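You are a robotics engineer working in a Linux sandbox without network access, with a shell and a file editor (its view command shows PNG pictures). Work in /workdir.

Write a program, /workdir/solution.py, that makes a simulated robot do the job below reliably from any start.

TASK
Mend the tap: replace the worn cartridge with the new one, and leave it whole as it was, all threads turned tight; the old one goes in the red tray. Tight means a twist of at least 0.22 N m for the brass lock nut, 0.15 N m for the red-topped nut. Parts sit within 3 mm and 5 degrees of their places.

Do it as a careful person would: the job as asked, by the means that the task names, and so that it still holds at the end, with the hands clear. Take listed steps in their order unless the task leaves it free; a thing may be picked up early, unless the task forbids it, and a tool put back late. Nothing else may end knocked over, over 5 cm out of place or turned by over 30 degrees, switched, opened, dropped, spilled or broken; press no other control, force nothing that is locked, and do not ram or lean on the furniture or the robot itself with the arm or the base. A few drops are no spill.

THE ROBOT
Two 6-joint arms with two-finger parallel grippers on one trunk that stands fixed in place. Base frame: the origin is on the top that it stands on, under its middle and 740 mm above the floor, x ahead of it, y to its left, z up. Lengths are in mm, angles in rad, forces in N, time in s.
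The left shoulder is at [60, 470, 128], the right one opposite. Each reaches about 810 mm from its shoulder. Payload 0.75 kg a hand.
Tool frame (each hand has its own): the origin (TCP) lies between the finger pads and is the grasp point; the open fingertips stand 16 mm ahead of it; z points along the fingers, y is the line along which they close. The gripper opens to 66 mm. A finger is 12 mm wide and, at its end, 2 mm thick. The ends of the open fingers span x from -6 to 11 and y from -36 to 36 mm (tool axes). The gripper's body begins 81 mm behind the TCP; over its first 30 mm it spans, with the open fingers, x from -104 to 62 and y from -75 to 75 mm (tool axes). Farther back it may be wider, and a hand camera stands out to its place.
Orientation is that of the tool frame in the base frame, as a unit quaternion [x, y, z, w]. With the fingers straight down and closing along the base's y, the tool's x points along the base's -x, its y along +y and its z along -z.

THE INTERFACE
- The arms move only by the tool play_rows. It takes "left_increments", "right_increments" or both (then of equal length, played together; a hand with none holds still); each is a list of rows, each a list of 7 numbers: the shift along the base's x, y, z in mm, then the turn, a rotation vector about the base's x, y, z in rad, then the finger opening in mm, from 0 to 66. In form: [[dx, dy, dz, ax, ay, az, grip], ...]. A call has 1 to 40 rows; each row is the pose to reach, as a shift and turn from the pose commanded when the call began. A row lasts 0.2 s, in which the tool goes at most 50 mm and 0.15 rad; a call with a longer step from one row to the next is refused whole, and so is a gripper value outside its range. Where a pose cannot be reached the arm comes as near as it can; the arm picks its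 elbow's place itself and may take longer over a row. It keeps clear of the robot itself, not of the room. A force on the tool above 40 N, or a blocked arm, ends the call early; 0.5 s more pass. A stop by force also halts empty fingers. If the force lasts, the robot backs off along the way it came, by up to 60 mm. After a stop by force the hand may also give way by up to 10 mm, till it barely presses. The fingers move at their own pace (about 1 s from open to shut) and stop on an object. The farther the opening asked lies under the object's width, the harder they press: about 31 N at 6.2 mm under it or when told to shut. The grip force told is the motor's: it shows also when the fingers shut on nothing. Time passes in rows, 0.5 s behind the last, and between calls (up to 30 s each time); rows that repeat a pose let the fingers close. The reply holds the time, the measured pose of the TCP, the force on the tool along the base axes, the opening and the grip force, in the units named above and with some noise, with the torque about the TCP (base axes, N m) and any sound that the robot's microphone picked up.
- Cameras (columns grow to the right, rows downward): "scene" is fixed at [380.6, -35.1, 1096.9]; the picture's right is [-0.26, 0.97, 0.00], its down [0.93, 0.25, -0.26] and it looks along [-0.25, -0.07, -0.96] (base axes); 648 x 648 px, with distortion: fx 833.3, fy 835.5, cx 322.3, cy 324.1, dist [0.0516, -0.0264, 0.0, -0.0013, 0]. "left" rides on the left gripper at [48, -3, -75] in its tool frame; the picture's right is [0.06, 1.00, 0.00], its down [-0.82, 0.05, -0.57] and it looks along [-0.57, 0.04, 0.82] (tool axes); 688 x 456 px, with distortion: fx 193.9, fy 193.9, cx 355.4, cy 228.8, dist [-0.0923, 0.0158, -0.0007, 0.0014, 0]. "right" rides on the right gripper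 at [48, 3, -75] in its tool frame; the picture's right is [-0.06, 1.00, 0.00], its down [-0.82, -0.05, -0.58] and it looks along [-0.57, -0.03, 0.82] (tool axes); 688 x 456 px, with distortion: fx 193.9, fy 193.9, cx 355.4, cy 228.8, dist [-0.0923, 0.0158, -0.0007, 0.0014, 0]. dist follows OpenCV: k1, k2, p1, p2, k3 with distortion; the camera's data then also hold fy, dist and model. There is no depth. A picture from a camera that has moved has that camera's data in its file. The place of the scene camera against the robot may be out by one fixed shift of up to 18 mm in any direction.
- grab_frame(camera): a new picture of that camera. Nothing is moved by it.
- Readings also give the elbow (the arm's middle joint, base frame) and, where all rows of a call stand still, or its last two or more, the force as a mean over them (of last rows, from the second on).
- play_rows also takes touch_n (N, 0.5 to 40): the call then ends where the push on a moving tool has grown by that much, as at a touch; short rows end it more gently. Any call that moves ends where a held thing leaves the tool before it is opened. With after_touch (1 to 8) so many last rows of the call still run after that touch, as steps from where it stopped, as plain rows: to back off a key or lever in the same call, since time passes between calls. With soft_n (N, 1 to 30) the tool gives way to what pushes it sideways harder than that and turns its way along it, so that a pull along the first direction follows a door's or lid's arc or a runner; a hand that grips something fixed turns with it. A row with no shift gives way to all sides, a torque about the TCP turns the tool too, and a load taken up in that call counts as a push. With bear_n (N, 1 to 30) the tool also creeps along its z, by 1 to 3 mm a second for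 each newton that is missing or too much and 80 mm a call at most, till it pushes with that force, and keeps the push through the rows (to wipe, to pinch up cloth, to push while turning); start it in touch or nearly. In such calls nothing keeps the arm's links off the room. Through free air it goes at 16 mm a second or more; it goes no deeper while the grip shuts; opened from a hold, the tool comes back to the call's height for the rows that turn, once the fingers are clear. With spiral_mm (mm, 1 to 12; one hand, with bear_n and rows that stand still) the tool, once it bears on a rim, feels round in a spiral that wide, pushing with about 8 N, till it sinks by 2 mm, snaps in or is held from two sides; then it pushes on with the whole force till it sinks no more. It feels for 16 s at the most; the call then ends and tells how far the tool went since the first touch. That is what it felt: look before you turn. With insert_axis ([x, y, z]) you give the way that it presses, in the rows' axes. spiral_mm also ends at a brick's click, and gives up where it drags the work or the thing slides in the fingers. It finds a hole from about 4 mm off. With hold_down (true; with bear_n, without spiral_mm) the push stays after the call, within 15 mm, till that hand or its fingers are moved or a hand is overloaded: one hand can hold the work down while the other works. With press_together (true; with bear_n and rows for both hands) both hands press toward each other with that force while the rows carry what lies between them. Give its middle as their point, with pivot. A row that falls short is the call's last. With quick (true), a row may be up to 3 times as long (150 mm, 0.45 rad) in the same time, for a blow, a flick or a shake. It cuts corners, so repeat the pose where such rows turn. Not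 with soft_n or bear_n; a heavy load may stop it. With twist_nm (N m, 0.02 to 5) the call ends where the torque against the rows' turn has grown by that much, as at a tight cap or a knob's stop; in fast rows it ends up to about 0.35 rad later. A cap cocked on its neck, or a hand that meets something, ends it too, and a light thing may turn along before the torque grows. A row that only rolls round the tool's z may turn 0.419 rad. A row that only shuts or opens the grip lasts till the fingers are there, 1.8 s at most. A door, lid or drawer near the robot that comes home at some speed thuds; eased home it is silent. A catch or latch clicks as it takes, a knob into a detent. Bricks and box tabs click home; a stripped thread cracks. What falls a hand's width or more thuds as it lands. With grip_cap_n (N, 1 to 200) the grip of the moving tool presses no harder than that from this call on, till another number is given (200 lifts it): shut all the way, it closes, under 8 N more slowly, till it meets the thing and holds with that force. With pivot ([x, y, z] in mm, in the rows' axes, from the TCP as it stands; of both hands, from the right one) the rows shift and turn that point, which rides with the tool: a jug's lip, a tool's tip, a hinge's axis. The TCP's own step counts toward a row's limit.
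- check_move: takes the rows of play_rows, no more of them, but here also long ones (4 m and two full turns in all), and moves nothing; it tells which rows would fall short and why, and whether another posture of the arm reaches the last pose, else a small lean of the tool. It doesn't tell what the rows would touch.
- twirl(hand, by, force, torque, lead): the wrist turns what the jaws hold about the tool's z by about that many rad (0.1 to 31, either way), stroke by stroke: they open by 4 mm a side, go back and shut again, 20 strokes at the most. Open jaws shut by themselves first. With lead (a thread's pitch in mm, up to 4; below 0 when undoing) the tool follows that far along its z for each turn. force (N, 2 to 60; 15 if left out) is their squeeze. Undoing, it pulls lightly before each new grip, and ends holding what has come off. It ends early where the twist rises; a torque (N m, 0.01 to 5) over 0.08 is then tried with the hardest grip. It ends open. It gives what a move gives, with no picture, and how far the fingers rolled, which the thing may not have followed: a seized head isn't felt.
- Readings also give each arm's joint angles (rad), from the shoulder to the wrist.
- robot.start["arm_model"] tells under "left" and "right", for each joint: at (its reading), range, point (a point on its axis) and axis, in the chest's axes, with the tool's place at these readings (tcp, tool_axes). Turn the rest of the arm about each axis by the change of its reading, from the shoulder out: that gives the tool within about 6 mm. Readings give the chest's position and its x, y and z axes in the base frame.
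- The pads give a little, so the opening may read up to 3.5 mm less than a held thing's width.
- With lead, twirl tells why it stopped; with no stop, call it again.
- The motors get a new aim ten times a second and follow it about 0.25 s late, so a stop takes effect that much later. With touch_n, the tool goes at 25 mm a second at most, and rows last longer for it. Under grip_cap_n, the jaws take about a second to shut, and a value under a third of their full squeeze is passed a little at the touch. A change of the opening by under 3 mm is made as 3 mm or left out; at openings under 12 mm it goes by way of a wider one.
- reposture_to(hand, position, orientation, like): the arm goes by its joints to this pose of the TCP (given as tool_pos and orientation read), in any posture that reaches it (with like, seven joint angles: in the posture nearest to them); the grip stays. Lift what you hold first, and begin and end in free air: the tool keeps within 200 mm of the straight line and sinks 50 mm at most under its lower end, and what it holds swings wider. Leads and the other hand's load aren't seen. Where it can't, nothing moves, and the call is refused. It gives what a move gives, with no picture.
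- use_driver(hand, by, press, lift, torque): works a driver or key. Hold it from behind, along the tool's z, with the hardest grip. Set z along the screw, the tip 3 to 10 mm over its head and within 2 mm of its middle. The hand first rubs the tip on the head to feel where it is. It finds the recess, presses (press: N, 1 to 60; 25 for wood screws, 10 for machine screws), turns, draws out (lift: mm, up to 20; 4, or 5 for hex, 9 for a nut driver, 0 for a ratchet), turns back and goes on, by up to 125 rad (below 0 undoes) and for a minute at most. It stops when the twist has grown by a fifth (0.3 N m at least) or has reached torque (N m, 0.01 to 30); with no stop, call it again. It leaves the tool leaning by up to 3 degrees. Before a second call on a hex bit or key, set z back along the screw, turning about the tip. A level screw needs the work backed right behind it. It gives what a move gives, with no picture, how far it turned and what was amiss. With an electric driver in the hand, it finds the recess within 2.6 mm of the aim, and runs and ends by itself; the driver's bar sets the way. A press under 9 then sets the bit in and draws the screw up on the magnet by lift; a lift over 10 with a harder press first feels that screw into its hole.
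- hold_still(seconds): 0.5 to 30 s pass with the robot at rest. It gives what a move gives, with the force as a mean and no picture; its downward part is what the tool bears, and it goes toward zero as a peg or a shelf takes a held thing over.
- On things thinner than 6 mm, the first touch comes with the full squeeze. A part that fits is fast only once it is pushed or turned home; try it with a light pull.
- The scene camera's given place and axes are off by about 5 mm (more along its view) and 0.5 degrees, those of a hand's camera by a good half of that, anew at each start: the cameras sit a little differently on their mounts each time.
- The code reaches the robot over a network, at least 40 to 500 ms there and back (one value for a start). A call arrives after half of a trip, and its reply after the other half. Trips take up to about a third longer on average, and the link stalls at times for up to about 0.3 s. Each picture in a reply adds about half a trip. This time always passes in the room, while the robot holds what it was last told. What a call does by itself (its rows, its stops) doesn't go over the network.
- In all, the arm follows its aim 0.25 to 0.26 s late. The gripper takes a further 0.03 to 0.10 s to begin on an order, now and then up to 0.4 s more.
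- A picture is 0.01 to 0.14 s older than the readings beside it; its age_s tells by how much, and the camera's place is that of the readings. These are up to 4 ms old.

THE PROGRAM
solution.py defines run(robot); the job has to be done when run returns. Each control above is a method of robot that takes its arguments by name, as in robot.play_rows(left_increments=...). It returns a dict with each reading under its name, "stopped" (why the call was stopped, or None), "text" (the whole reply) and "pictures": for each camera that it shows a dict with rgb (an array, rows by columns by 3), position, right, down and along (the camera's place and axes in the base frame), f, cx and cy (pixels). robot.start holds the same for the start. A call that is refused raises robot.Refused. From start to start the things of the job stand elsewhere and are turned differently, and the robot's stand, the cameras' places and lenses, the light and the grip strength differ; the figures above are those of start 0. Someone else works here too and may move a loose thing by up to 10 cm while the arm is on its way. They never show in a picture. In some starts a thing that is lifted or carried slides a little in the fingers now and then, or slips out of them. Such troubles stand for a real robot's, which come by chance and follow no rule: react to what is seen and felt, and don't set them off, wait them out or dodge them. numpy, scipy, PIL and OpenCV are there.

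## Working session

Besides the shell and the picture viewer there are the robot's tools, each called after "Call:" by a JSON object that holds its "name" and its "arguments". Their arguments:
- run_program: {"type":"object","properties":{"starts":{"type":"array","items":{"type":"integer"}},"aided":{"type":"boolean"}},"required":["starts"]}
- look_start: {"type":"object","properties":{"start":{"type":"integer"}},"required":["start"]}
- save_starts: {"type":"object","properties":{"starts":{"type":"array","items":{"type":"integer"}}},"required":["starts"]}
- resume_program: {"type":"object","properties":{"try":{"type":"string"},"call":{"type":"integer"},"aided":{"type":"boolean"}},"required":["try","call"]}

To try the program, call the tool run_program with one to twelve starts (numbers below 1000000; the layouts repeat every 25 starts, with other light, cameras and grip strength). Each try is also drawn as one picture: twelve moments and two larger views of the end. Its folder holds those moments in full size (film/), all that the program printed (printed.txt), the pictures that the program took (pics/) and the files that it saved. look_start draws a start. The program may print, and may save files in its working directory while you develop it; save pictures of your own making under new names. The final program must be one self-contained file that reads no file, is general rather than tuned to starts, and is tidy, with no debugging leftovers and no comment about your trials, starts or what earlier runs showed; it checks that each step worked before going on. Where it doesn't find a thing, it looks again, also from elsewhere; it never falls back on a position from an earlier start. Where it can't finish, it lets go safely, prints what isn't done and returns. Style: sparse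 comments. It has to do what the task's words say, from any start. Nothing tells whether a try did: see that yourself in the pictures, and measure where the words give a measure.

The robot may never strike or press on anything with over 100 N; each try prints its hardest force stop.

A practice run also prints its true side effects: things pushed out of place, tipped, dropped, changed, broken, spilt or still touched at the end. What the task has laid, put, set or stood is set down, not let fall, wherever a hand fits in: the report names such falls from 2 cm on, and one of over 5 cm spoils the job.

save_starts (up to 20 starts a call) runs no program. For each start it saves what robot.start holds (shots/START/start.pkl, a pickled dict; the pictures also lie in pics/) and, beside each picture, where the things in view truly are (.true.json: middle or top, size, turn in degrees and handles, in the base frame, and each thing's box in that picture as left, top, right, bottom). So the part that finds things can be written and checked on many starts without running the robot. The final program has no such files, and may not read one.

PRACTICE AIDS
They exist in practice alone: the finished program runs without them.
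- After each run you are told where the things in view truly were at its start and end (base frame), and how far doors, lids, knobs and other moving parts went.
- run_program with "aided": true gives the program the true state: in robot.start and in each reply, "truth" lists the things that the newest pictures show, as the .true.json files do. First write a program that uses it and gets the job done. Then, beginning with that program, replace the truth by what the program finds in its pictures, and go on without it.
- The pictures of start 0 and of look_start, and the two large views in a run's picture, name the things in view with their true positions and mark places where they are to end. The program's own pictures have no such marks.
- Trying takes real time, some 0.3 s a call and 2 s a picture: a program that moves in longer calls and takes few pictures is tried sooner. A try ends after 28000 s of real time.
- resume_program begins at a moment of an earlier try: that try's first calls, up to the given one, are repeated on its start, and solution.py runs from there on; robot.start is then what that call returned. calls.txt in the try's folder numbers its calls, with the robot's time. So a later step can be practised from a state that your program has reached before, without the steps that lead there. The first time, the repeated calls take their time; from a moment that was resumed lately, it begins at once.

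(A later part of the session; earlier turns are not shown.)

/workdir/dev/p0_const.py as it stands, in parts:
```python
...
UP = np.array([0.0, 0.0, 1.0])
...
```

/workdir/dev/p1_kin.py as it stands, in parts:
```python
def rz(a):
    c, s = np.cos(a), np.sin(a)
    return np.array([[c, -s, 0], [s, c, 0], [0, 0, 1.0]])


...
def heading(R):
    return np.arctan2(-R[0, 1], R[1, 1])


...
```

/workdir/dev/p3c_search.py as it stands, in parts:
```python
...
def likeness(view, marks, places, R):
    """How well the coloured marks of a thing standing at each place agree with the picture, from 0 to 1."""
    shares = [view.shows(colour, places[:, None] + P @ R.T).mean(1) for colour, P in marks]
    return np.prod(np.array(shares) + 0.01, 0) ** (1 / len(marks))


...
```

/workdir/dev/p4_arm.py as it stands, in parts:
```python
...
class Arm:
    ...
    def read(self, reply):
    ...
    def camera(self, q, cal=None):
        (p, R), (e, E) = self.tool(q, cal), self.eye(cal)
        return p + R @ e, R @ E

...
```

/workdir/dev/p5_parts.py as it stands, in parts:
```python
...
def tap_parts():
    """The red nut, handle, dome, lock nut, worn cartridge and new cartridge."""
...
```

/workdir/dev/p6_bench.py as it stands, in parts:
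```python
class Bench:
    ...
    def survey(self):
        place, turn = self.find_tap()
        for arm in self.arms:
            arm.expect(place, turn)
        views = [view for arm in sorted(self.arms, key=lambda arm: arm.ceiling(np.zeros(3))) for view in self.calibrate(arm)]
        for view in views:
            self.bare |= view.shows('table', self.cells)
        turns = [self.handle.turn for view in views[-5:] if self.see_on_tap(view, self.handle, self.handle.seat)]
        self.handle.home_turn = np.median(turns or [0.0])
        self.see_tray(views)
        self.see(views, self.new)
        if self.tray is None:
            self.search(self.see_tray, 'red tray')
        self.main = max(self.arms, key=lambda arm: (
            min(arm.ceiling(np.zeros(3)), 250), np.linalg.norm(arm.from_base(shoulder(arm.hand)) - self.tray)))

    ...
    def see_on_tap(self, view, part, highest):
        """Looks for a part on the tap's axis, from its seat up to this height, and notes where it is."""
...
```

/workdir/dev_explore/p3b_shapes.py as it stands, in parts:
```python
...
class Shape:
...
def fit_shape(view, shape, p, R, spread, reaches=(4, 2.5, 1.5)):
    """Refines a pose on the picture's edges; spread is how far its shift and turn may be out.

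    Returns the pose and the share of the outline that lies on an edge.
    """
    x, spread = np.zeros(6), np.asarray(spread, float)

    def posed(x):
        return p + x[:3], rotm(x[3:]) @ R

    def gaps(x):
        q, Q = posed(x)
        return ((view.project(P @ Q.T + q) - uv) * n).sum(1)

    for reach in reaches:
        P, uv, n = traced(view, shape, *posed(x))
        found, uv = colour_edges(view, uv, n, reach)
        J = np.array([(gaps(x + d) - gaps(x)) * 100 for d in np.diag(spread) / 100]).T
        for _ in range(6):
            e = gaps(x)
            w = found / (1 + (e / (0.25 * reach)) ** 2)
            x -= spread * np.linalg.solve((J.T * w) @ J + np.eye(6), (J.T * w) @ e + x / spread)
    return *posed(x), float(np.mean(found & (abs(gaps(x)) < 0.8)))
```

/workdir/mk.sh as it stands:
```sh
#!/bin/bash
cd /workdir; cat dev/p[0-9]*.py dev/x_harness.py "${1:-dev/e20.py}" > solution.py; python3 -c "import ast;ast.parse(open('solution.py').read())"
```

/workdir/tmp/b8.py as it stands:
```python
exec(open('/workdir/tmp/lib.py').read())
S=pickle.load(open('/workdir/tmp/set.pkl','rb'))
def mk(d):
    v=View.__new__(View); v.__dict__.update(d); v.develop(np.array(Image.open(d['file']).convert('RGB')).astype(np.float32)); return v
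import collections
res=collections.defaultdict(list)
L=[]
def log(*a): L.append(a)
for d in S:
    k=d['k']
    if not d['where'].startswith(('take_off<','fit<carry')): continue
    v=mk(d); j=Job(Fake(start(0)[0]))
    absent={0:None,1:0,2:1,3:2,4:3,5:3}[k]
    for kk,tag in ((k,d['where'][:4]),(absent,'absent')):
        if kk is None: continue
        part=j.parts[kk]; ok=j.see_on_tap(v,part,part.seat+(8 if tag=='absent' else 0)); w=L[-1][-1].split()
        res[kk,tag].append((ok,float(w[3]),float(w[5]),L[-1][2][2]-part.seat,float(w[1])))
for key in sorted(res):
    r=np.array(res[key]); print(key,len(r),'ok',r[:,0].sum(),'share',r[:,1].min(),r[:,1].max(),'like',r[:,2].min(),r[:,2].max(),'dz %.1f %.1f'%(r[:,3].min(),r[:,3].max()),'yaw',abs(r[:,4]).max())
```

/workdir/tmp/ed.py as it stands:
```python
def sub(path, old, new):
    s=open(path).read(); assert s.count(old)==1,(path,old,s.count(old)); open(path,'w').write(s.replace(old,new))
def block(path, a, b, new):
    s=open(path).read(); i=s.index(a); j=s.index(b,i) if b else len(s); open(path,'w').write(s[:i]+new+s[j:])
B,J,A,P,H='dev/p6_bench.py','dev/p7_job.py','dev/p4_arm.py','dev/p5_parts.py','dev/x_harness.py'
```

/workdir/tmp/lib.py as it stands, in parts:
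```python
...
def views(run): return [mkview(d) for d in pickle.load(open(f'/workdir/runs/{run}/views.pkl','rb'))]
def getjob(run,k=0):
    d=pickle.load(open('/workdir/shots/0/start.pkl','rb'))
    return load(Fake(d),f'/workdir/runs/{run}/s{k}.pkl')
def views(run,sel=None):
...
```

```bash
cd /workdir && cat > tmp/c3.py <<'E'
exec(open('/workdir/tmp/lib.py').read())
def log(*a): pass
import copy
h=tap_parts()[1]
K=copy.copy(h.shape); K.elements=h.shape.elements[np.hypot(*h.shape.elements[:,:2].T)>19]
for run in ['029_start6','029_start1','029_start0']:
    vs=views(run,lambda d:d['label'].startswith('survey'))
    j=getjob(run); out=[]
    for v in vs[-5:]:
        a=[a for a in j.arms if a.hand==v.hand][0]; v.pose=a.camera(v.q)
        fits=[fit_shape(v,h.shape,124*UP,rz(t),[1.2,1.2,2,1e-3,1e-3,0.1]) for t in h.turns]
        ks=[fit_shape(v,K,p,R,[.3,.3,.3,1e-3,1e-3,0.1],(2.5,1.5)) for p,R,_ in fits]
        print(run[4:],' '.join('%5.2f:%.2f/%.2f/%.1f'%(heading(Q),s,k,likeness(v,h.marks,p[None],R)[0]) for (p,R,s),(_,Q,k) in zip(fits,ks)))
E
python3 tmp/c3.py
```

```text
start6 -0.83:0.52/0.11/0.1 -0.59:0.59/0.35/0.5 -0.35:0.57/0.22/0.7 -0.26:0.54/0.17/0.9  0.01:0.64/0.54/0.5  0.22:0.57/0.31/0.5  0.41:0.62/0.23/0.1  0.59:0.54/0.14/0.1
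start6 -0.79:0.00/0.00/0.0 -0.59:0.00/0.00/0.0 -0.39:0.00/0.00/0.0 -0.20:0.00/0.00/0.0 -0.00:0.00/0.00/0.0  0.20:0.00/0.00/0.0  0.39:0.00/0.00/0.0  0.59:0.00/0.00/0.0
start6 -0.78:0.55/0.10/0.5 -0.59:0.52/0.12/0.5 -0.41:0.56/0.20/0.5 -0.22:0.55/0.23/0.9 -0.00:0.69/0.78/1.0  0.18:0.55/0.28/1.0  0.42:0.56/0.24/0.5  0.60:0.53/0.12/0.5
start6 -0.80:0.51/0.21/0.7 -0.58:0.49/0.16/0.7 -0.44:0.51/0.21/0.7 -0.21:0.52/0.41/0.9 -0.01:0.63/0.72/1.0  0.21:0.49/0.30/1.0  0.43:0.49/0.28/0.5  0.64:0.50/0.21/0.5
start6 -0.84:0.50/0.19/0.5 -0.60:0.51/0.16/0.5 -0.43:0.51/0.26/0.5 -0.22:0.58/0.46/0.7 -0.01:0.57/0.61/1.0  0.21:0.53/0.34/0.9  0.41:0.52/0.27/0.5  0.62:0.46/0.12/0.5
start1 -0.78:0.43/0.11/0.5 -0.48:0.50/0.31/0.1 -0.41:0.48/0.35/0.1 -0.17:0.47/0.25/0.5 -0.02:0.50/0.49/0.5  0.19:0.46/0.19/0.9  0.48:0.46/0.22/0.5  0.58:0.44/0.10/0.5
start1 -0.79:0.00/0.00/0.0 -0.59:0.00/0.00/0.0 -0.39:0.00/0.00/0.0 -0.20:0.00/0.00/0.0 -0.00:0.00/0.00/0.0  0.20:0.00/0.00/0.0  0.39:0.00/0.00/0.0  0.59:0.00/0.00/0.0
start1 -0.73:0.49/0.07/0.5 -0.66:0.51/0.12/0.1 -0.44:0.56/0.36/0.5 -0.19:0.57/0.33/1.0 -0.01:0.65/0.77/1.0  0.18:0.54/0.33/1.0  0.43:0.52/0.25/0.5  0.57:0.49/0.10/0.5
start1 -0.80:0.51/0.22/0.7 -0.67:0.51/0.22/0.5 -0.43:0.53/0.37/0.5 -0.21:0.56/0.41/0.7 -0.00:0.62/0.70/1.0  0.19:0.54/0.33/1.0  0.44:0.54/0.38/0.5  0.54:0.53/0.17/0.7
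start1 -0.82:0.49/0.16/0.5 -0.57:0.49/0.24/0.5 -0.42:0.51/0.23/0.7 -0.22:0.53/0.30/0.9  0.01:0.60/0.79/1.0  0.21:0.54/0.40/0.9  0.42:0.52/0.35/0.5  0.60:0.49/0.16/0.5
start0 -0.70:0.25/0.09/0.1 -0.62:0.26/0.11/0.1 -0.42:0.29/0.28/0.1 -0.18:0.31/0.26/0.7 -0.02:0.32/0.36/0.7  0.20:0.27/0.17/0.7  0.50:0.24/0.15/0.5  0.54:0.28/0.20/0.5
start0 -0.79:0.00/0.00/0.0 -0.59:0.00/0.00/0.0 -0.39:0.00/0.00/0.0 -0.20:0.00/0.00/0.0 -0.00:0.00/0.00/0.0  0.20:0.00/0.00/0.0  0.39:0.00/0.00/0.0  0.59:0.00/0.00/0.0
start0 -0.76:0.46/0.07/0.5 -0.57:0.47/0.07/0.5 -0.40:0.52/0.20/0.5 -0.22:0.53/0.24/0.9 -0.01:0.66/0.76/1.0  0.18:0.55/0.27/1.0  0.42:0.50/0.20/0.5  0.56:0.48/0.10/0.5
start0 -0.79:0.45/0.24/0.7 -0.59:0.44/0.16/0.5 -0.44:0.47/0.39/0.5 -0.21:0.45/0.26/1.0  0.01:0.58/0.71/1.0  0.21:0.47/0.38/0.9  0.41:0.46/0.29/0.7  0.60:0.43/0.15/0.7
start0 -0.83:0.46/0.18/0.5 -0.50:0.46/0.21/0.5 -0.43:0.50/0.33/0.7 -0.21:0.54/0.34/0.9  0.00:0.59/0.76/1.0  0.21:0.49/0.26/0.7  0.44:0.51/0.34/0.5  0.59:0.47/0.16/0.5
```

```bash
cd /workdir && cat > tmp/ed1.py <<'E'
exec(open('/workdir/tmp/ed.py').read())
S='dev/p3b_shapes.py'
sub(S,"    return *posed(x), float(np.mean(found & (abs(gaps(x)) < 0.8)))","""    on_knob = np.hypot(P[:, 0], P[:, 1]) > shape.profile[:, 0].max() + 1
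    return *posed(x), float(np.average(found & (abs(gaps(x)) < 0.8), weights=1 + 4 * on_knob))""")
sub(S,"Returns the pose and the share of the outline that lies on an edge.","Returns the pose and the share of the outline that lies on an edge; knobs count more, as they tell the turn.")
sub(B,"for view in views[-5:] if","for view in views[-3:] if")
E
python3 tmp/ed1.py; cat > tmp/c3.py <<'E'
exec(open('/workdir/tmp/lib.py').read())
def log(*a): pass
for run in sorted(glob.glob('/workdir/runs/029_*')):
    run=run.split('/')[-1]
    vs=views(run,lambda d:d['label'].startswith('survey'))
    j=getjob(run); out=[]
    for v in vs[-3:]:
        a=[a for a in j.arms if a.hand==v.hand][0]; v.pose=a.camera(v.q)
        if j.see_on_tap(v,j.handle,124): out.append(j.handle.turn)
    print(run,np.array(out))
E
python3 tmp/c3.py; python3 tmp/b8.py | grep "^(1"; python3 tmp/b7.py | grep "^(1"; ./mk.sh
```

```text
029_start0 [-0.    0.    0.01]
029_start1 [-0.01 -0.    0.01]
029_start13 [-0.   -0.   -0.01]
029_start18 [-0.  0. -0.]
029_start19 [ 0. -0. -0.]
029_start2 [-0.01  0.    0.01]
029_start21 [-0.01  0.01  0.  ]
029_start22 [-0.01  0.   -0.01]
029_start24 [-0.    0.    0.01]
029_start5 [-0.01 -0.   -0.  ]
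029_start6 [-0.   -0.   -0.01]
029_start7 [ 0. -0.  0.]
(1, 'absent') 18 ok 0.0 share 0.12 0.32 like 0.36 0.66 dz -1.0 7.9 yaw 0.74
(1, 'fit<') 6 ok 6.0 share 0.73 0.79 like 0.88 1.01 dz -0.8 -0.1 yaw 0.01
(1, 'take') 12 ok 12.0 share 0.56 0.72 like 0.88 1.01 dz -0.9 -0.3 yaw 0.3
(1, 1.5, (5, 3, 1.5)) 18 score min 0.69 med 0.78 like min 1.01 err med 0.9 max 3.6 guess max 3.7
(1, 1.5, (8, 5, 3, 1.5)) 18 score min 0.69 med 0.78 like min 1.01 err med 0.9 max 3.6 guess max 3.7
(1, 4, (5, 3, 1.5)) 18 score min 0.69 med 0.78 like min 0.98 err med 0.9 max 3.6 guess max 4.4
(1, 4, (8, 5, 3, 1.5)) 18 score min 0.69 med 0.77 like min 0.98 err med 0.9 max 3.6 guess max 4.4
```

Call:
{"name": "run_program", "arguments": {"starts": [1,18,2,5,13,19,21,24,3,8,17,20], "aided": true}}

```text
start 1: the program ran to its end; ended at 927 s after 556 calls; force stops 0; side effects: none; picture: runs/030_start1/film.png
truly, at the start (base frame, mm): new cartridge middle [146.0, -302.0, 44.0], turned -72.0 degrees; cross handle middle [115.0, 0.0, 138.0], turned 90.0 degrees; gold dome cover middle [115.0, 0.0, 99.0], turned 90.0 degrees; red-topped nut top [-135.0, 0.0, 0.0], turned 90.0 degrees; worn cartridge middle [115.0, 0.0, 120.0], turned 90.0 degrees; scrap tray top [173.0, 219.0, 4.0], turned 87.0 degrees; red tray middle [173.0, 219.0, 15.0], turned 87.0 degrees
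truly, at the end (base frame, mm): new cartridge middle [115.0, 0.0, 120.0], turned -73.0 degrees; cross handle middle [115.0, 0.0, 138.0], turned 90.0 degrees; gold dome cover middle [115.0, 0.0, 99.0], turned 90.0 degrees; red-topped nut top [-135.0, 0.0, 0.0], turned 90.0 degrees; worn cartridge middle [173.0, 218.0, 48.0], turned 90.0 degrees; scrap tray top [173.0, 218.0, 4.0], turned 87.0 degrees; red tray middle [173.0, 218.0, 15.0], turned 87.0 degrees
right [101.36   2.25   1.95] [ 0.8 -0.  -0.3 -0.7  2.9  2.3 -3.2] [ 3.3  1.5 -2.3] n 16 rms 0.76
left [119.34   3.12  -2.54] [ 0.5  0.   0.3  0.3 -1.8  0.2  0.7] [ 5.7 -2.  -2.8] n 16 rms 0.56
main right tray [158. 226.   6.] new [ 136. -299.    2.]
0 strip red-topped nut   from call  41  t=195 real=234 at=[  59.3 -140.5   -0.4] axis=[ 0.2 -0.1]
1 strip cross handle     from call 102  t=240 real=286 at=[ -39.6 -151.4   -1.4] axis=[ 0.7 -0.1]
  #139 fingers<grip<take_off  ['heard: pop']
2 strip dome cover       from call 130  t=280 real=327 at=[ 131.4 -101.3    0.2] axis=[0.  0.4]
3 strip lock nut         from call 156  t=430 real=490 at=[-140.3 -141.4   -1.4] axis=[0.6 0.3]
4 scrap worn cartridge   from call 246  t=481 real=539 at=[ 56.6 218.6   3.7] axis=[-0.5 -0.1]
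5 fit new cartridge      from call 275  t=526 real=576 at=[-0.3 -0.1 76.9] axis=[0. 0.]
6 fit lock nut           from call 303  t=700 real=778 at=[ 0.2 -0.1 80.5] axis=[0.6 0.3]
  #447 bear<press_home<fit  ['heard: snap']
7 fit dome cover         from call 410  t=758 real=842 at=[-0.6  0.1 80.8] axis=[0.  0.4]
8 fit cross handle       from call 450  t=800 real=891 at=[  0.5  -0.2 123.5] axis=[ 0.7 -0.1]
9 fit red-topped nut     from call 479  t=919 real=1054 at=[  0.   -0.2 152.4] axis=[ 0.2 -0.1]
end at call 554

start 18: the program ran to its end; ended at 1466 s after 934 calls; force stops 0; side effects: none; picture: runs/030_start18/film.png
truly, at the start (base frame, mm): new cartridge middle [142.0, 37.0, 44.0], turned 137.0 degrees; cross handle middle [15.0, 100.0, 138.0], turned 90.0 degrees; gold dome cover middle [15.0, 100.0, 99.0], turned 90.0 degrees; scrap tray top [112.0, 272.0, 4.0], turned 102.0 degrees; red tray middle [112.0, 272.0, 15.0], turned 102.0 degrees
truly, at the end (base frame, mm): cross handle middle [14.0, 99.0, 138.0], turned 180.0 degrees; gold dome cover middle [15.0, 100.0, 99.0], turned 119.0 degrees; worn cartridge middle [113.0, 268.0, 48.0], turned 45.0 degrees; scrap tray top [112.0, 271.0, 4.0], turned 102.0 degrees; red tray middle [112.0, 271.0, 15.0], turned 102.0 degrees
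right [22.35 99.92  0.9 ] [ 0.1 -0.   0.2 -0.6  0.1 -2.1 -2.4] [0.8 2.4 3.8] n 11 rms 0.58
left [ 5.93 98.67 -0.92] [-0.8 -0.  -0.5 -0.4  2.6  1.6  2.7] [-4.7  2.8  3.9] n 16 rms 0.88
main left tray [111. 276.   3.] new [133.  32.  -1.]
0 strip red-topped nut   from call  39  t=295 real=343 at=[-90.1 120.1  -2.5] axis=[0.3 0.1]
1 strip cross handle     from call 181  t=338 real=396 at=[-89.4 200.1  -1.2] axis=[0.1 0.4]
  #218 comes_loose<take_off<fetch  ['heard: pop']
2 strip dome cover       from call 208  t=381 real=443 at=[-189.2  170.5   -1.2] axis=[ 0.3 -0.2]
3 strip lock nut         from call 234  t=675 real=750 at=[-29.2 148.6  -1.7] axis=[0.6 0.2]
4 scrap worn cartridge   from call 428  t=716 real=794 at=[ 97.8 168.1   4.4] axis=[ 0.3 -0.1]
5 fit new cartridge      from call 454  t=758 real=837 at=[-0.6 -1.1 76.2] axis=[0. 0.]
6 fit lock nut           from call 480  t=1103 real=1240 at=[ 0.5  0.7 79.2] axis=[0.6 0.2]
  #743 bear<press_home<fit  ['heard: snap']
7 fit dome cover         from call 707  t=1165 real=1290 at=[ 0.1 -0.  78.7] axis=[ 0.3 -0.2]
8 fit cross handle       from call 746  t=1216 real=1334 at=[ -0.5  -0.4 124.2] axis=[0.1 0.4]
9 fit red-topped nut     from call 774  t=1458 real=1616 at=[  0.   -0.  152.1] axis=[0.3 0.1]
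end at call 932

start 2: the program ran to its end; ended at 826 s after 555 calls; force stops 0; side effects: none; picture: runs/030_start2/film.png
truly, at the start (base frame, mm): new cartridge middle [174.0, -120.0, 44.0], turned -117.0 degrees; cross handle middle [115.0, 0.0, 138.0], turned 90.0 degrees; gold dome cover middle [115.0, 0.0, 99.0], turned 90.0 degrees; red-topped nut top [-135.0, 0.0, 0.0], turned 90.0 degrees; scrap tray top [123.0, 220.0, 4.0], turned 74.0 degrees; red tray middle [123.0, 220.0, 15.0], turned 74.0 degrees
truly, at the end (base frame, mm): new cartridge middle [115.0, -1.0, 120.0], turned -42.0 degrees; cross handle middle [115.0, -1.0, 138.0], turned 91.0 degrees; brass lock nut middle [115.0, 0.0, 95.0], turned -105.0 degrees; gold dome cover middle [115.0, 0.0, 99.0], turned 90.0 degrees; red-topped nut top [-135.0, 0.0, 0.0], turned 90.0 degrees; worn cartridge middle [116.0, 218.0, 48.0], turned 90.0 degrees; scrap tray top [123.0, 220.0, 4.0], turned 74.0 degrees; red tray middle [123.0, 220.0, 15.0], turned 74.0 degrees
right [110.51   2.54  -0.08] [ 0.9 -0.  -0.1 -0.2  3.  -0.5 -0.8] [ 0.7  1.9 -3.9] n 16 rms 0.58
left [120.89   3.1   -4.23] [ 0.5  0.   0.7  0.5 -2.2 -0.3 -0.2] [ 0.7 -1.   0. ] n 16 rms 0.76
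main right tray [111. 229.   4.] new [ 171. -117.   -0.]
0 strip red-topped nut   from call  41  t=178 real=218 at=[ -39.4 -149.9   -1.2] axis=[ 0.  -0.1]
1 strip cross handle     from call 103  t=218 real=270 at=[-119.4 -140.8   -0.6] axis=[0.4 0. ]
  #142 comes_loose<take_off<fetch  ['heard: pop']
2 strip dome cover       from call 132  t=256 real=314 at=[  30.3 -199.5   -2. ] axis=[-0.5  0.2]
3 strip lock nut         from call 158  t=382 real=467 at=[ 130.6 -169.6   -1.7] axis=[-0.2 -0. ]
4 scrap worn cartridge   from call 243  t=425 real=511 at=[ -1.3 219.1   5.3] axis=[-1.7  0.5]
5 fit new cartridge      from call 271  t=469 real=556 at=[-0.1 -0.7 76.7] axis=[0. 0.]
6 fit lock nut           from call 301  t=614 real=722 at=[ 0.3  0.2 80.3] axis=[-0.2 -0. ]
  #441 bear<press_home<fit  ['heard: snap']
7 fit dome cover         from call 404  t=666 real=786 at=[-0.5  0.2 79.6] axis=[-0.5  0.2]
8 fit cross handle       from call 444  t=700 real=830 at=[  0.2  -1.1 124.3] axis=[0.4 0. ]
9 fit red-topped nut     from call 471  t=819 real=1021 at=[ -0.1  -0.2 152.5] axis=[ 0.  -0.1]
end at call 553

start 5: the program ran to its end; ended at 845 s after 544 calls; force stops 0; side effects: none; picture: runs/030_start5/film.png
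truly, at the start (base frame, mm): new cartridge middle [188.0, -200.0, 44.0], turned 58.0 degrees; cross handle middle [115.0, -100.0, 138.0], turned 90.0 degrees; gold dome cover middle [115.0, -100.0, 99.0], turned 90.0 degrees; scrap tray top [175.0, 149.0, 4.0], turned 55.0 degrees
truly, at the end (base frame, mm): new cartridge middle [115.0, -99.0, 120.0], turned 69.0 degrees; cross handle middle [115.0, -100.0, 138.0], turned 90.0 degrees; gold dome cover middle [115.0, -100.0, 99.0], turned 90.0 degrees; worn cartridge middle [169.0, 147.0, 48.0], turned 95.0 degrees; scrap tray top [175.0, 149.0, 4.0], turned 55.0 degrees; red tray middle [175.0, 149.0, 15.0], turned 55.0 degrees
right [ 120.77 -101.88   -3.21] [ 0.1  0.  -0.   0.5  0.4 -2.2  2.8] [-3.6  1.3  4.2] n 16 rms 0.65
left [ 108.27 -106.43    3.47] [-1.4 -0.  -0.7 -0.6  5.3 -2.1  0.5] [-0.9  1.4  3.5] n 13 rms 0.63
main right tray [179. 157.   1.] new [ 195. -205.   -3.]
0 strip red-topped nut   from call  36  t=174 real=215 at=[-130.7  -30.4    2.3] axis=[-0.3 -0.1]
1 strip cross handle     from call 101  t=212 real=261 at=[-100.6 -107.7    0.8] axis=[ 0.2 -0.3]
  #137 comes_loose<take_off<fetch  ['heard: pop']
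2 strip dome cover       from call 127  t=249 real=300 at=[ -20.1 -150.    -2.2] axis=[-0.9 -0.7]
3 strip lock nut         from call 154  t=361 real=428 at=[  70.9 -189.2   -3.5] axis=[-0.3 -0.7]
4 scrap worn cartridge   from call 220  t=442 real=509 at=[ 54.5 244.9   3.6] axis=[-0.5 -0.5]
5 fit new cartridge      from call 274  t=484 real=544 at=[-0.7  0.5 76.6] axis=[0. 0.]
6 fit lock nut           from call 302  t=612 real=695 at=[-0.5 -0.3 82.1] axis=[-0.3 -0.7]
  #422 bear<press_home<fit  ['heard: snap']
7 fit dome cover         from call 385  t=664 real=753 at=[-0.9 -0.2 80.8] axis=[-0.9 -0.7]
8 fit cross handle       from call 425  t=700 real=799 at=[  0.2   0.4 124.3] axis=[ 0.2 -0.3]
the fingers did not close on the red-topped nut
9 fit red-topped nut     from call 453  t=838 real=998 at=[ -0.4  -0.2 152.7] axis=[-0.3 -0.1]
end at call 542

start 13: the program ran to its end; ended at 668 s after 441 calls; force stops 0; side effects: none; picture: runs/030_start13/film.png
truly, at the start (base frame, mm): new cartridge middle [211.0, 0.0, 44.0], turned 96.0 degrees; cross handle middle [115.0, 50.0, 138.0], turned 90.0 degrees; gold dome cover middle [115.0, 50.0, 99.0], turned 90.0 degrees; red-topped nut top [-135.0, 50.0, 0.0], turned 90.0 degrees; scrap tray top [198.0, 257.0, 4.0], turned 116.0 degrees; red tray middle [198.0, 257.0, 15.0], turned 116.0 degrees
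truly, at the end (base frame, mm): new cartridge middle [115.0, 49.0, 120.0], turned 158.0 degrees; cross handle middle [115.0, 49.0, 138.0], turned -180.0 degrees; gold dome cover middle [115.0, 50.0, 99.0], turned 90.0 degrees; red-topped nut top [-135.0, 50.0, 0.0], turned 90.0 degrees; worn cartridge middle [194.0, 254.0, 48.0], turned 95.0 degrees; scrap tray top [201.0, 257.0, 4.0], turned 116.0 degrees; red tray middle [201.0, 257.0, 15.0], turned 116.0 degrees; tap leaflet middle [-201.0, 58.0, 133.0], turned 83.0 degrees
right [135.65  47.25  -2.17] [-1.5  0.   0.6 -0.5 -4.7 -1.6 -2. ] [-0.   2.1 -1.3] n 13 rms 0.58
left [106.57  47.78  -0.77] [ 0.  -0.  -0.4  0.1  0.7  1.3 -2.4] [ 1.3 -0.3 -0.1] n 16 rms 0.71
main left tray [192. 260.   3.] new [203.  -2.  -1.]
0 strip red-topped nut   from call  37  t=178 real=218 at=[-109.6   98.1   -1.7] axis=[-0.4 -0.2]
  #126 move<travel<set_down stopped in row 5 (left hand): the held thing left the tool; the commanded pose is now the measured one ['heard: thud']
the cross handle slipped in the fingers
1 strip cross handle     from call 108  t=220 real=263 at=[ -4.4 171.6  -0. ] axis=[0.7 0.2]
  #143 comes_loose<take_off<fetch  ['heard: pop']
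2 strip dome cover       from call 134  t=257 real=303 at=[129.6  70.1   0.3] axis=[ 0.  -0.2]
3 strip lock nut         from call 159  t=373 real=434 at=[-109.9  178.4   -6. ] axis=[ 0.1 -0.1]
4 scrap worn cartridge   from call 229  t=408 real=473 at=[ 80.3 203.7   4.7] axis=[-0.  -0.1]
5 fit new cartridge      from call 255  t=444 real=508 at=[-0.1 -0.5 75.7] axis=[0. 0.]
6 fit lock nut           from call 281  t=570 real=645 at=[-0.2  0.1 81.8] axis=[ 0.1 -0.1]
  #403 bear<press_home<fit  ['heard: snap']
7 fit dome cover         from call 368  t=624 real=705 at=[-0.6  0.  80.1] axis=[ 0.  -0.2]
the cross handle does not sit in its place
FAILED at call 441 ValueError('max() iterable argument is empty')
Traceback (most recent call last):
  File "solution.py", line 1355, in drive
    try: job.carry_out(step, part)
         ~~~~~~~~~~~~~^^^^^^^^^^^^
  File "solution.py", line 1235, in carry_out
    if step(part):
       ~~~~^^^^^^
  File "solution.py", line 1182, in fit
    arm = self.fetch(part, arms)
  File "solution.py", line 1146, in fetch
    self.take_off(arm, part)
    ~~~~~~~~~~~~~^^^^^^^^^^^
  File "solution.py", line 985, in take_off
    if not self.see_on_tap(arm.look(), part, part.at[2]):
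           ~~~~~~~~~~~~~~~^^^^^^^^^^^^^^^^^^^^^^^^^^^^^^
  File "solution.py", line 885, in see_on_tap
    like, (p, R, share) = max(zip(likes, fits), key=lambda f: f[1][2] * min(f[0], 0.7) ** 0.5)
                          ~~~^^^^^^^^^^^^^^^^^^^^^^^^^^^^^^^^^^^^^^^^^^^^^^^^^^^^^^^^^^^^^^^^^
ValueError: max() iterable argument is empty

start 19: the program ran to its end; ended at 950 s after 511 calls; force stops 0; side effects: none; picture: runs/030_start19/film.png
truly, at the start (base frame, mm): new cartridge middle [163.0, -29.0, 44.0], turned -68.0 degrees; cross handle middle [115.0, 100.0, 138.0], turned 90.0 degrees; gold dome cover middle [115.0, 100.0, 99.0], turned 90.0 degrees; red-topped nut top [-135.0, 100.0, 0.0], turned 90.0 degrees; worn cartridge middle [115.0, 100.0, 120.0], turned 90.0 degrees; scrap tray top [181.0, 299.0, 4.0], turned 62.0 degrees; red tray middle [181.0, 299.0, 15.0], turned 62.0 degrees
truly, at the end (base frame, mm): new cartridge middle [115.0, 100.0, 120.0], turned -68.0 degrees; cross handle middle [115.0, 99.0, 138.0], turned 90.0 degrees; gold dome cover middle [115.0, 100.0, 99.0], turned 100.0 degrees; red-topped nut top [-135.0, 100.0, 0.0], turned 90.0 degrees; worn cartridge middle [178.0, 295.0, 48.0], turned 90.0 degrees; scrap tray top [182.0, 299.0, 4.0], turned 62.0 degrees; red tray middle [182.0, 299.0, 15.0], turned 62.0 degrees
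right [104.92 104.83   0.17] [ 0.6 -0.  -0.1  0.   2.9 -0.1  1.9] [-1.9 -3.   4.4] n 13 rms 0.67
left [108.83  98.2    0.05] [-0.  -0.  -0.3 -0.4  0.9  1.4 -2.8] [-0.7 -1.   4.7] n 16 rms 0.69
main left tray [175. 305.   4.] new [156. -32.   0.]
0 strip red-topped nut   from call  40  t=212 real=248 at=[-131.3   28.5   -1.9] axis=[0.2 0.4]
1 strip cross handle     from call 104  t=262 real=301 at=[-101.4  108.2   -1.3] axis=[0.6 0.2]
  #142 comes_loose<take_off<fetch  ['heard: pop']
2 strip dome cover       from call 132  t=310 real=355 at=[138.8  68.6   0.2] axis=[ 0.3 -0.1]
3 strip lock nut         from call 159  t=446 real=502 at=[-191.7   81.1   -2.1] axis=[0.7 0.1]
4 scrap worn cartridge   from call 227  t=494 real=544 at=[ 64.5 194.1   3.9] axis=[ 0.3 -0.1]
5 fit new cartridge      from call 255  t=541 real=588 at=[-0.1 -0.5 75.6] axis=[0. 0.]
6 fit lock nut           from call 283  t=695 real=765 at=[ 0.3  0.2 80.3] axis=[0.7 0.1]
  #401 bear<press_home<fit  ['heard: snap']
7 fit dome cover         from call 368  t=757 real=832 at=[-0.8 -0.1 80.6] axis=[ 0.3 -0.1]
8 fit cross handle       from call 404  t=803 real=885 at=[  0.2  -0.2 124.1] axis=[0.6 0.2]
9 fit red-topped nut     from call 432  t=942 real=1094 at=[ -0.1   0.3 153.3] axis=[0.2 0.4]
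end at call 509

start 21: the program ran to its end; ended at 929 s after 547 calls; force stops 0; side effects: none; picture: runs/030_start21/film.png
truly, at the start (base frame, mm): new cartridge middle [231.0, -145.0, 44.0], turned -99.0 degrees; cross handle middle [115.0, -100.0, 138.0], turned 90.0 degrees; gold dome cover middle [115.0, -100.0, 99.0], turned 90.0 degrees; red-topped nut top [-135.0, -100.0, 0.0], turned 90.0 degrees; scrap tray top [139.0, 106.0, 4.0], turned 89.0 degrees
truly, at the end (base frame, mm): new cartridge middle [115.0, -100.0, 120.0], turned -19.0 degrees; cross handle middle [116.0, -99.0, 138.0], turned 90.0 degrees; gold dome cover middle [115.0, -100.0, 99.0], turned 90.0 degrees; red-topped nut top [-135.0, -100.0, 0.0], turned 90.0 degrees; worn cartridge middle [130.0, 106.0, 48.0], turned 90.0 degrees; scrap tray top [139.0, 106.0, 4.0], turned 89.0 degrees; red tray middle [139.0, 106.0, 15.0], turned 89.0 degrees
right [111.64 -97.81  -1.88] [ 0.3 -0.   0.1 -0.   1.5  0.6 -0. ] [-4.1 -0.5  2.8] n 16 rms 0.74
left [ 120.06 -100.09    0.78] [ 0.5  0.   0.5 -0.2 -0.9 -0.8 -1.8] [-3.8  3.5  5.1] n 13 rms 0.59
main right tray [135. 112.   2.] new [ 228. -142.   -2.]
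0 strip red-topped nut   from call  37  t=179 real=225 at=[-129.9  -38.9    0.8] axis=[-0.1  0. ]
1 strip cross handle     from call  96  t=223 real=278 at=[ -89.5 -120.7    0.4] axis=[ 0.3 -0.2]
  #133 comes_loose<take_off<fetch  ['heard: pop']
2 strip dome cover       from call 123  t=264 real=327 at=[  61.2 -138.9   -1.4] axis=[-0.7 -0.4]
3 strip lock nut         from call 149  t=391 real=479 at=[-209.5  -19.1    0.2] axis=[-0.5 -0.1]
4 scrap worn cartridge   from call 218  t=484 real=573 at=[ 14.4 205.3   4.4] axis=[-0.7 -0.4]
5 fit new cartridge      from call 274  t=538 real=624 at=[-0.   0.1 76.7] axis=[0. 0.]
6 fit lock nut           from call 305  t=693 real=814 at=[-0.2  0.  80.8] axis=[-0.5 -0.1]
  #435 bear<press_home<fit  ['heard: snap']
7 fit dome cover         from call 400  t=752 real=879 at=[-1.  -0.3 80.9] axis=[-0.7 -0.4]
8 fit cross handle       from call 438  t=794 real=930 at=[  0.5   0.2 124. ] axis=[ 0.3 -0.2]
9 fit red-topped nut     from call 467  t=922 real=1125 at=[ -0.2  -0.3 152.4] axis=[-0.1  0. ]
end at call 545

start 24: the program ran to its end; ended at 955 s after 524 calls; force stops 0; side effects: none; picture: runs/030_start24/film.png
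truly, at the start (base frame, mm): new cartridge middle [279.0, -139.0, 44.0], turned 99.0 degrees; cross handle middle [115.0, -100.0, 138.0], turned 90.0 degrees; gold dome cover middle [115.0, -100.0, 99.0], turned 90.0 degrees; red-topped nut top [-135.0, -100.0, 0.0], turned 90.0 degrees; scrap tray top [132.0, 154.0, 4.0], turned 56.0 degrees
truly, at the end (base frame, mm): cross handle middle [116.0, -100.0, 138.0], turned 90.0 degrees; gold dome cover middle [115.0, -100.0, 99.0], turned 90.0 degrees; red-topped nut top [-135.0, -100.0, 0.0], turned 90.0 degrees; worn cartridge middle [127.0, 150.0, 48.0], turned 90.0 degrees; scrap tray top [132.0, 154.0, 4.0], turned 56.0 degrees; red tray middle [132.0, 154.0, 15.0], turned 56.0 degrees
right [112.76 -96.9   -2.06] [ 0.3 -0.   0.4 -0.2  1.2  0.2 -2. ] [-5.4  2.9  2.7] n 16 rms 0.71
left [117.84 -99.81  -0.74] [ 0.9  0.   0.2 -0.1 -2.5  1.3 -1. ] [ 3.9 -1.8 -2.4] n 13 rms 0.67
main right tray [127. 166.   2.] new [ 278. -135.   -2.]
0 strip red-topped nut   from call  37  t=184 real=234 at=[-129.9  -38.6    1.2] axis=[-0.3 -0. ]
1 strip cross handle     from call  92  t=232 real=293 at=[ 101.1 -108.5   -0.7] axis=[ 0.1 -0.1]
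  #130 comes_loose<take_off<fetch  ['heard: pop']
2 strip dome cover       from call 120  t=275 real=343 at=[ -89.6 -119.4    0.5] axis=[-0.7 -0.2]
3 strip lock nut         from call 146  t=414 real=502 at=[  12.9 -157.4   -5.6] axis=[-0.8 -0.2]
4 scrap worn cartridge   from call 217  t=510 real=593 at=[ 12.2 249.7   3.2] axis=[-0.7 -0.2]
5 fit new cartridge      from call 272  t=560 real=643 at=[-0.3 -0.3 77.1] axis=[0. 0.]
6 fit lock nut           from call 300  t=704 real=811 at=[-0.6  0.  82.3] axis=[-0.8 -0.2]
  #413 bear<press_home<fit  ['heard: snap']
7 fit dome cover         from call 381  t=760 real=875 at=[-1.1  0.  80.9] axis=[-0.7 -0.2]
8 fit cross handle       from call 416  t=810 real=933 at=[  0.8  -0.3 123.9] axis=[ 0.1 -0.1]
9 fit red-topped nut     from call 446  t=948 real=1139 at=[ -0.2   0.  152.3] axis=[-0.3 -0. ]
end at call 522

start 3: the program ran to its end; ended at 946 s after 554 calls; force stops 0; side effects: none; picture: runs/030_start3/film.png
truly, at the start (base frame, mm): new cartridge middle [140.0, -160.0, 44.0], turned 46.0 degrees; cross handle middle [115.0, 0.0, 138.0], turned 90.0 degrees; gold dome cover middle [115.0, 0.0, 99.0], turned 90.0 degrees; red-topped nut top [-135.0, 0.0, 0.0], turned 90.0 degrees; scrap tray top [28.0, 193.0, 4.0], turned 109.0 degrees; red tray middle [28.0, 193.0, 15.0], turned 109.0 degrees
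truly, at the end (base frame, mm): new cartridge middle [115.0, 1.0, 120.0], turned 46.0 degrees; cross handle middle [115.0, 0.0, 138.0], turned -1.0 degrees; brass lock nut middle [115.0, 0.0, 95.0], turned -60.0 degrees; gold dome cover middle [115.0, 0.0, 99.0], turned 91.0 degrees; red-topped nut top [-135.0, 0.0, 0.0], turned 90.0 degrees; worn cartridge middle [25.0, 191.0, 48.0], turned 90.0 degrees; scrap tray top [28.0, 193.0, 4.0], turned 109.0 degrees; red tray middle [28.0, 193.0, 15.0], turned 109.0 degrees
right [130.61  -1.63  -4.61] [-0.6  0.   0.4  0.8 -2.3 -3.3 -0.9] [ 1.8  0.2 -0.5] n 16 rms 0.72
left [113.69  -0.97   0.06] [ 0.1 -0.   0.1 -1.   0.3  0.9 -4.5] [ 3.8  2.9 -5.3] n 16 rms 0.61
main right tray [ 49. 193.  -1.] new [ 154. -163.   -5.]
0 strip red-topped nut   from call  41  t=204 real=232 at=[ -68.7 -138.3    1.5] axis=[-0.2 -0.4]
  #121 move<travel<set_down stopped in row 8 (right hand): the held thing left the tool; the commanded pose is now the measured one 
the cross handle slipped in the fingers
1 strip cross handle     from call 103  t=252 real=281 at=[ 105.7 -101.2   -0. ] axis=[-0.1 -0.5]
  #139 comes_loose<take_off<fetch  ['heard: pop']
2 strip dome cover       from call 130  t=293 real=324 at=[-149.6 -128.4    2. ] axis=[-1.3 -0.7]
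3 strip lock nut         from call 155  t=422 real=467 at=[ -38.1 -218.3   -2.1] axis=[-0.9 -0.7]
4 scrap worn cartridge   from call 226  t=468 real=514 at=[-89.7 191.1   3.2] axis=[0.3 0.1]
5 fit new cartridge      from call 253  t=542 real=582 at=[-0.   0.5 75.8] axis=[0. 0.]
6 fit lock nut           from call 303  t=678 real=741 at=[-0.4 -0.2 80.8] axis=[-0.9 -0.7]
  #424 bear<press_home<fit  ['heard: snap']
7 fit dome cover         from call 385  t=741 real=808 at=[-0.6 -0.3 79.5] axis=[-1.3 -0.7]
8 fit cross handle       from call 427  t=813 real=902 at=[ -0.3   0.3 124. ] axis=[-0.1 -0.5]
9 fit red-topped nut     from call 477  t=938 real=1090 at=[ -0.4  -0.4 152.2] axis=[-0.2 -0.4]
end at call 552

start 8: the program ran to its end; ended at 990 s after 545 calls; force stops 0; side effects: none; picture: runs/030_start8/film.png
truly, at the start (base frame, mm): new cartridge middle [189.0, -209.0, 44.0], turned -102.0 degrees; cross handle middle [115.0, -100.0, 138.0], turned 90.0 degrees; gold dome cover middle [115.0, -100.0, 99.0], turned 90.0 degrees; red-topped nut top [-135.0, -100.0, 0.0], turned 90.0 degrees; worn cartridge middle [115.0, -100.0, 120.0], turned 90.0 degrees; scrap tray top [119.0, 135.0, 4.0], turned 75.0 degrees
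truly, at the end (base frame, mm): new cartridge middle [115.0, -100.0, 120.0], turned -97.0 degrees; cross handle middle [115.0, -100.0, 138.0], turned 90.0 degrees; brass lock nut middle [115.0, -100.0, 95.0], turned -132.0 degrees; gold dome cover middle [115.0, -100.0, 99.0], turned 89.0 degrees; red-topped nut top [-135.0, -100.0, 0.0], turned 90.0 degrees; worn cartridge middle [115.0, 133.0, 48.0], turned 90.0 degrees; scrap tray top [119.0, 135.0, 4.0], turned 75.0 degrees; red tray middle [119.0, 135.0, 15.0], turned 75.0 degrees
right [ 113.83 -101.11   -1.55] [-0.3 -0.   0.2 -0.1 -0.7  0.7 -5.6] [ 1.7  1.1 -1.3] n 16 rms 0.69
left [ 115.8  -101.17    2.71] [-0.7 -0.  -0.6 -0.5  2.3 -2.1  3.2] [ 3.5 -0.8  0. ] n 13 rms 0.65
main right tray [117. 142.   2.] new [ 189. -214.   -2.]
0 strip red-topped nut   from call  36  t=198 real=232 at=[-129.8  -40.4    0.3] axis=[-0.1 -0.5]
1 strip cross handle     from call  99  t=246 real=285 at=[ -90.5 -119.7    0.2] axis=[ 0.5 -0.2]
  #138 fingers<grip<take_off  ['heard: pop']
2 strip dome cover       from call 127  t=293 real=335 at=[-211.1  -22.2    0.1] axis=[-0.6 -0.3]
3 strip lock nut         from call 155  t=437 real=492 at=[  93.1 -200.    -6.7] axis=[-0.2 -0.3]
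4 scrap worn cartridge   from call 229  t=536 real=576 at=[  0.1 231.8   2.7] axis=[ 0.1 -0.2]
5 fit new cartridge      from call 285  t=588 real=627 at=[-0.7  0.6 76.6] axis=[0. 0.]
6 fit lock nut           from call 315  t=730 real=787 at=[-0.2 -0.  82.4] axis=[-0.2 -0.3]
  #432 bear<press_home<fit  ['heard: snap']
7 fit dome cover         from call 394  t=796 real=855 at=[-0.9 -0.1 80.8] axis=[-0.6 -0.3]
8 fit cross handle       from call 435  t=842 real=907 at=[ -0.2   0.  124.1] axis=[ 0.5 -0.2]
9 fit red-topped nut     from call 465  t=982 real=1112 at=[ -0.2  -0.4 152.3] axis=[-0.1 -0.5]
end at call 543

start 17: the program ran to its end; ended at 928 s after 538 calls; force stops 0; side effects: none; picture: runs/030_start17/film.png
truly, at the start (base frame, mm): new cartridge middle [213.0, -162.0, 44.0], turned 76.0 degrees; cross handle middle [115.0, -100.0, 138.0], turned 90.0 degrees; gold dome cover middle [115.0, -100.0, 99.0], turned 90.0 degrees; red-topped nut top [-135.0, -100.0, 0.0], turned 90.0 degrees; scrap tray top [92.0, 149.0, 4.0], turned 78.0 degrees
truly, at the end (base frame, mm): cross handle middle [116.0, -100.0, 138.0], turned 90.0 degrees; gold dome cover middle [115.0, -100.0, 99.0], turned 91.0 degrees; red-topped nut top [-135.0, -100.0, 0.0], turned 90.0 degrees; worn cartridge middle [83.0, 144.0, 48.0], turned 90.0 degrees; scrap tray top [92.0, 149.0, 4.0], turned 78.0 degrees; red tray middle [92.0, 149.0, 15.0], turned 78.0 degrees
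right [ 114.49 -101.5    -4.32] [ 0.2  0.  -0.   1.   0.5 -0.6  1.7] [-0.8  1.8  2.7] n 16 rms 0.76
left [ 117.28 -100.53    1.06] [-0.   0.   0.1 -0.3  0.6 -0.8  4.4] [-1.6 -0.2 -2.1] n 13 rms 0.57
main right tray [ 87. 156.  -0.] new [ 212. -164.   -4.]
0 strip red-topped nut   from call  37  t=181 real=231 at=[-128.9  -39.1    1.9] axis=[-0.1 -0.4]
1 strip cross handle     from call  95  t=224 real=285 at=[ -89.  -119.7    1.3] axis=[ 0.1 -0.5]
  #131 comes_loose<take_off<fetch  ['heard: pop']
2 strip dome cover       from call 121  t=268 real=334 at=[  62.4 -138.5   -3.2] axis=[-1.2 -0.7]
3 strip lock nut         from call 148  t=399 real=487 at=[-190.1  -98.4    1.8] axis=[-0.7 -0.9]
4 scrap worn cartridge   from call 219  t=492 real=580 at=[-32.5 243.1   4.1] axis=[-0.7 -0.8]
5 fit new cartridge      from call 274  t=542 real=626 at=[-0.  -0.4 77. ] axis=[0. 0.]
6 fit lock nut           from call 303  t=683 real=798 at=[-0.2 -0.3 81.8] axis=[-0.7 -0.9]
  #428 bear<press_home<fit  ['heard: snap']
7 fit dome cover         from call 388  t=751 real=875 at=[-0.4 -0.3 79.5] axis=[-1.2 -0.7]
8 fit cross handle       from call 431  t=794 real=927 at=[  0.2  -1.1 123.9] axis=[ 0.1 -0.5]
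9 fit red-topped nut     from call 460  t=921 real=1127 at=[  0.   -0.6 152.5] axis=[-0.1 -0.4]
end at call 536

start 20: the program ran to its end; ended at 200 s after 106 calls; force stops 0; side effects: none; picture: runs/030_start20/film.png
truly, at the start (base frame, mm): new cartridge middle [196.0, -89.0, 44.0], turned -78.0 degrees; cross handle middle [115.0, 50.0, 138.0], turned 90.0 degrees; gold dome cover middle [115.0, 50.0, 99.0], turned 90.0 degrees; red-topped nut top [-135.0, 50.0, 0.0], turned 90.0 degrees; scrap tray top [123.0, 288.0, 4.0], turned 106.0 degrees; red tray middle [123.0, 288.0, 15.0], turned 106.0 degrees
truly, at the end (base frame, mm): new cartridge middle [196.0, -89.0, 44.0], turned -78.0 degrees; cross handle middle [115.0, 50.0, 138.0], turned 90.0 degrees; gold dome cover middle [115.0, 50.0, 99.0], turned 90.0 degrees; red-topped nut top [-135.0, 50.0, 0.0], turned 90.0 degrees; worn cartridge middle [115.0, 50.0, 120.0], turned 90.0 degrees; scrap tray top [123.0, 288.0, 4.0], turned 106.0 degrees; red tray middle [123.0, 288.0, 15.0], turned 106.0 degrees; tap leaflet middle [-211.0, 42.0, 133.0], turned 98.0 degrees
right [111.74  46.48   1.58] [-0.4  0.  -0.1 -0.9 -1.3  2.1 -2.5] [-2.5 -0.1  3.2] n 13 rms 0.66
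left [119.93  48.27   1.5 ] [-0.4 -0.  -0.3 -0.6  2.2 -1.9 -0.5] [ 2.9 -1.   4.6] n 16 rms 0.66
main left tray [130. 294.   6.] new [200. -94.   1.]
0 strip red-topped nut   from call  37  t=192 real=228 at=[-109.   100.6   -2. ] axis=[ 0.1 -0. ]
FAILED at call 106 ValueError('max() iterable argument is empty')
st):
  File "solution.py", line 1355, in drive
    try: job.carry_out(step, part)
         ~~~~~~~~~~~~~^^^^^^^^^^^^
  File "solution.py", line 1235, in carry_out
    if step(part):
       ~~~~^^^^^^
  File "solution.py", line 1156, in strip
    self.set_aside(self.fetch(part, [self.main]), part, [self.main])
                   ~~~~~~~~~~^^^^^^^^^^^^^^^^^^^
  File "solution.py", line 1146, in fetch
    self.take_off(arm, part)
    ~~~~~~~~~~~~~^^^^^^^^^^^
  File "solution.py", line 985, in take_off
    if not self.see_on_tap(arm.look(), part, part.at[2]):
           ~~~~~~~~~~~~~~~^^^^^^^^^^^^^^^^^^^^^^^^^^^^^^
  File "solution.py", line 885, in see_on_tap
    like, (p, R, share) = max(zip(likes, fits), key=lambda f: f[1][2] * min(f[0], 0.7) ** 0.5)
                          ~~~^^^^^^^^^^^^^^^^^^^^^^^^^^^^^^^^^^^^^^^^^^^^^^^^^^^^^^^^^^^^^^^^^
ValueError: max() iterable argument is empty
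```

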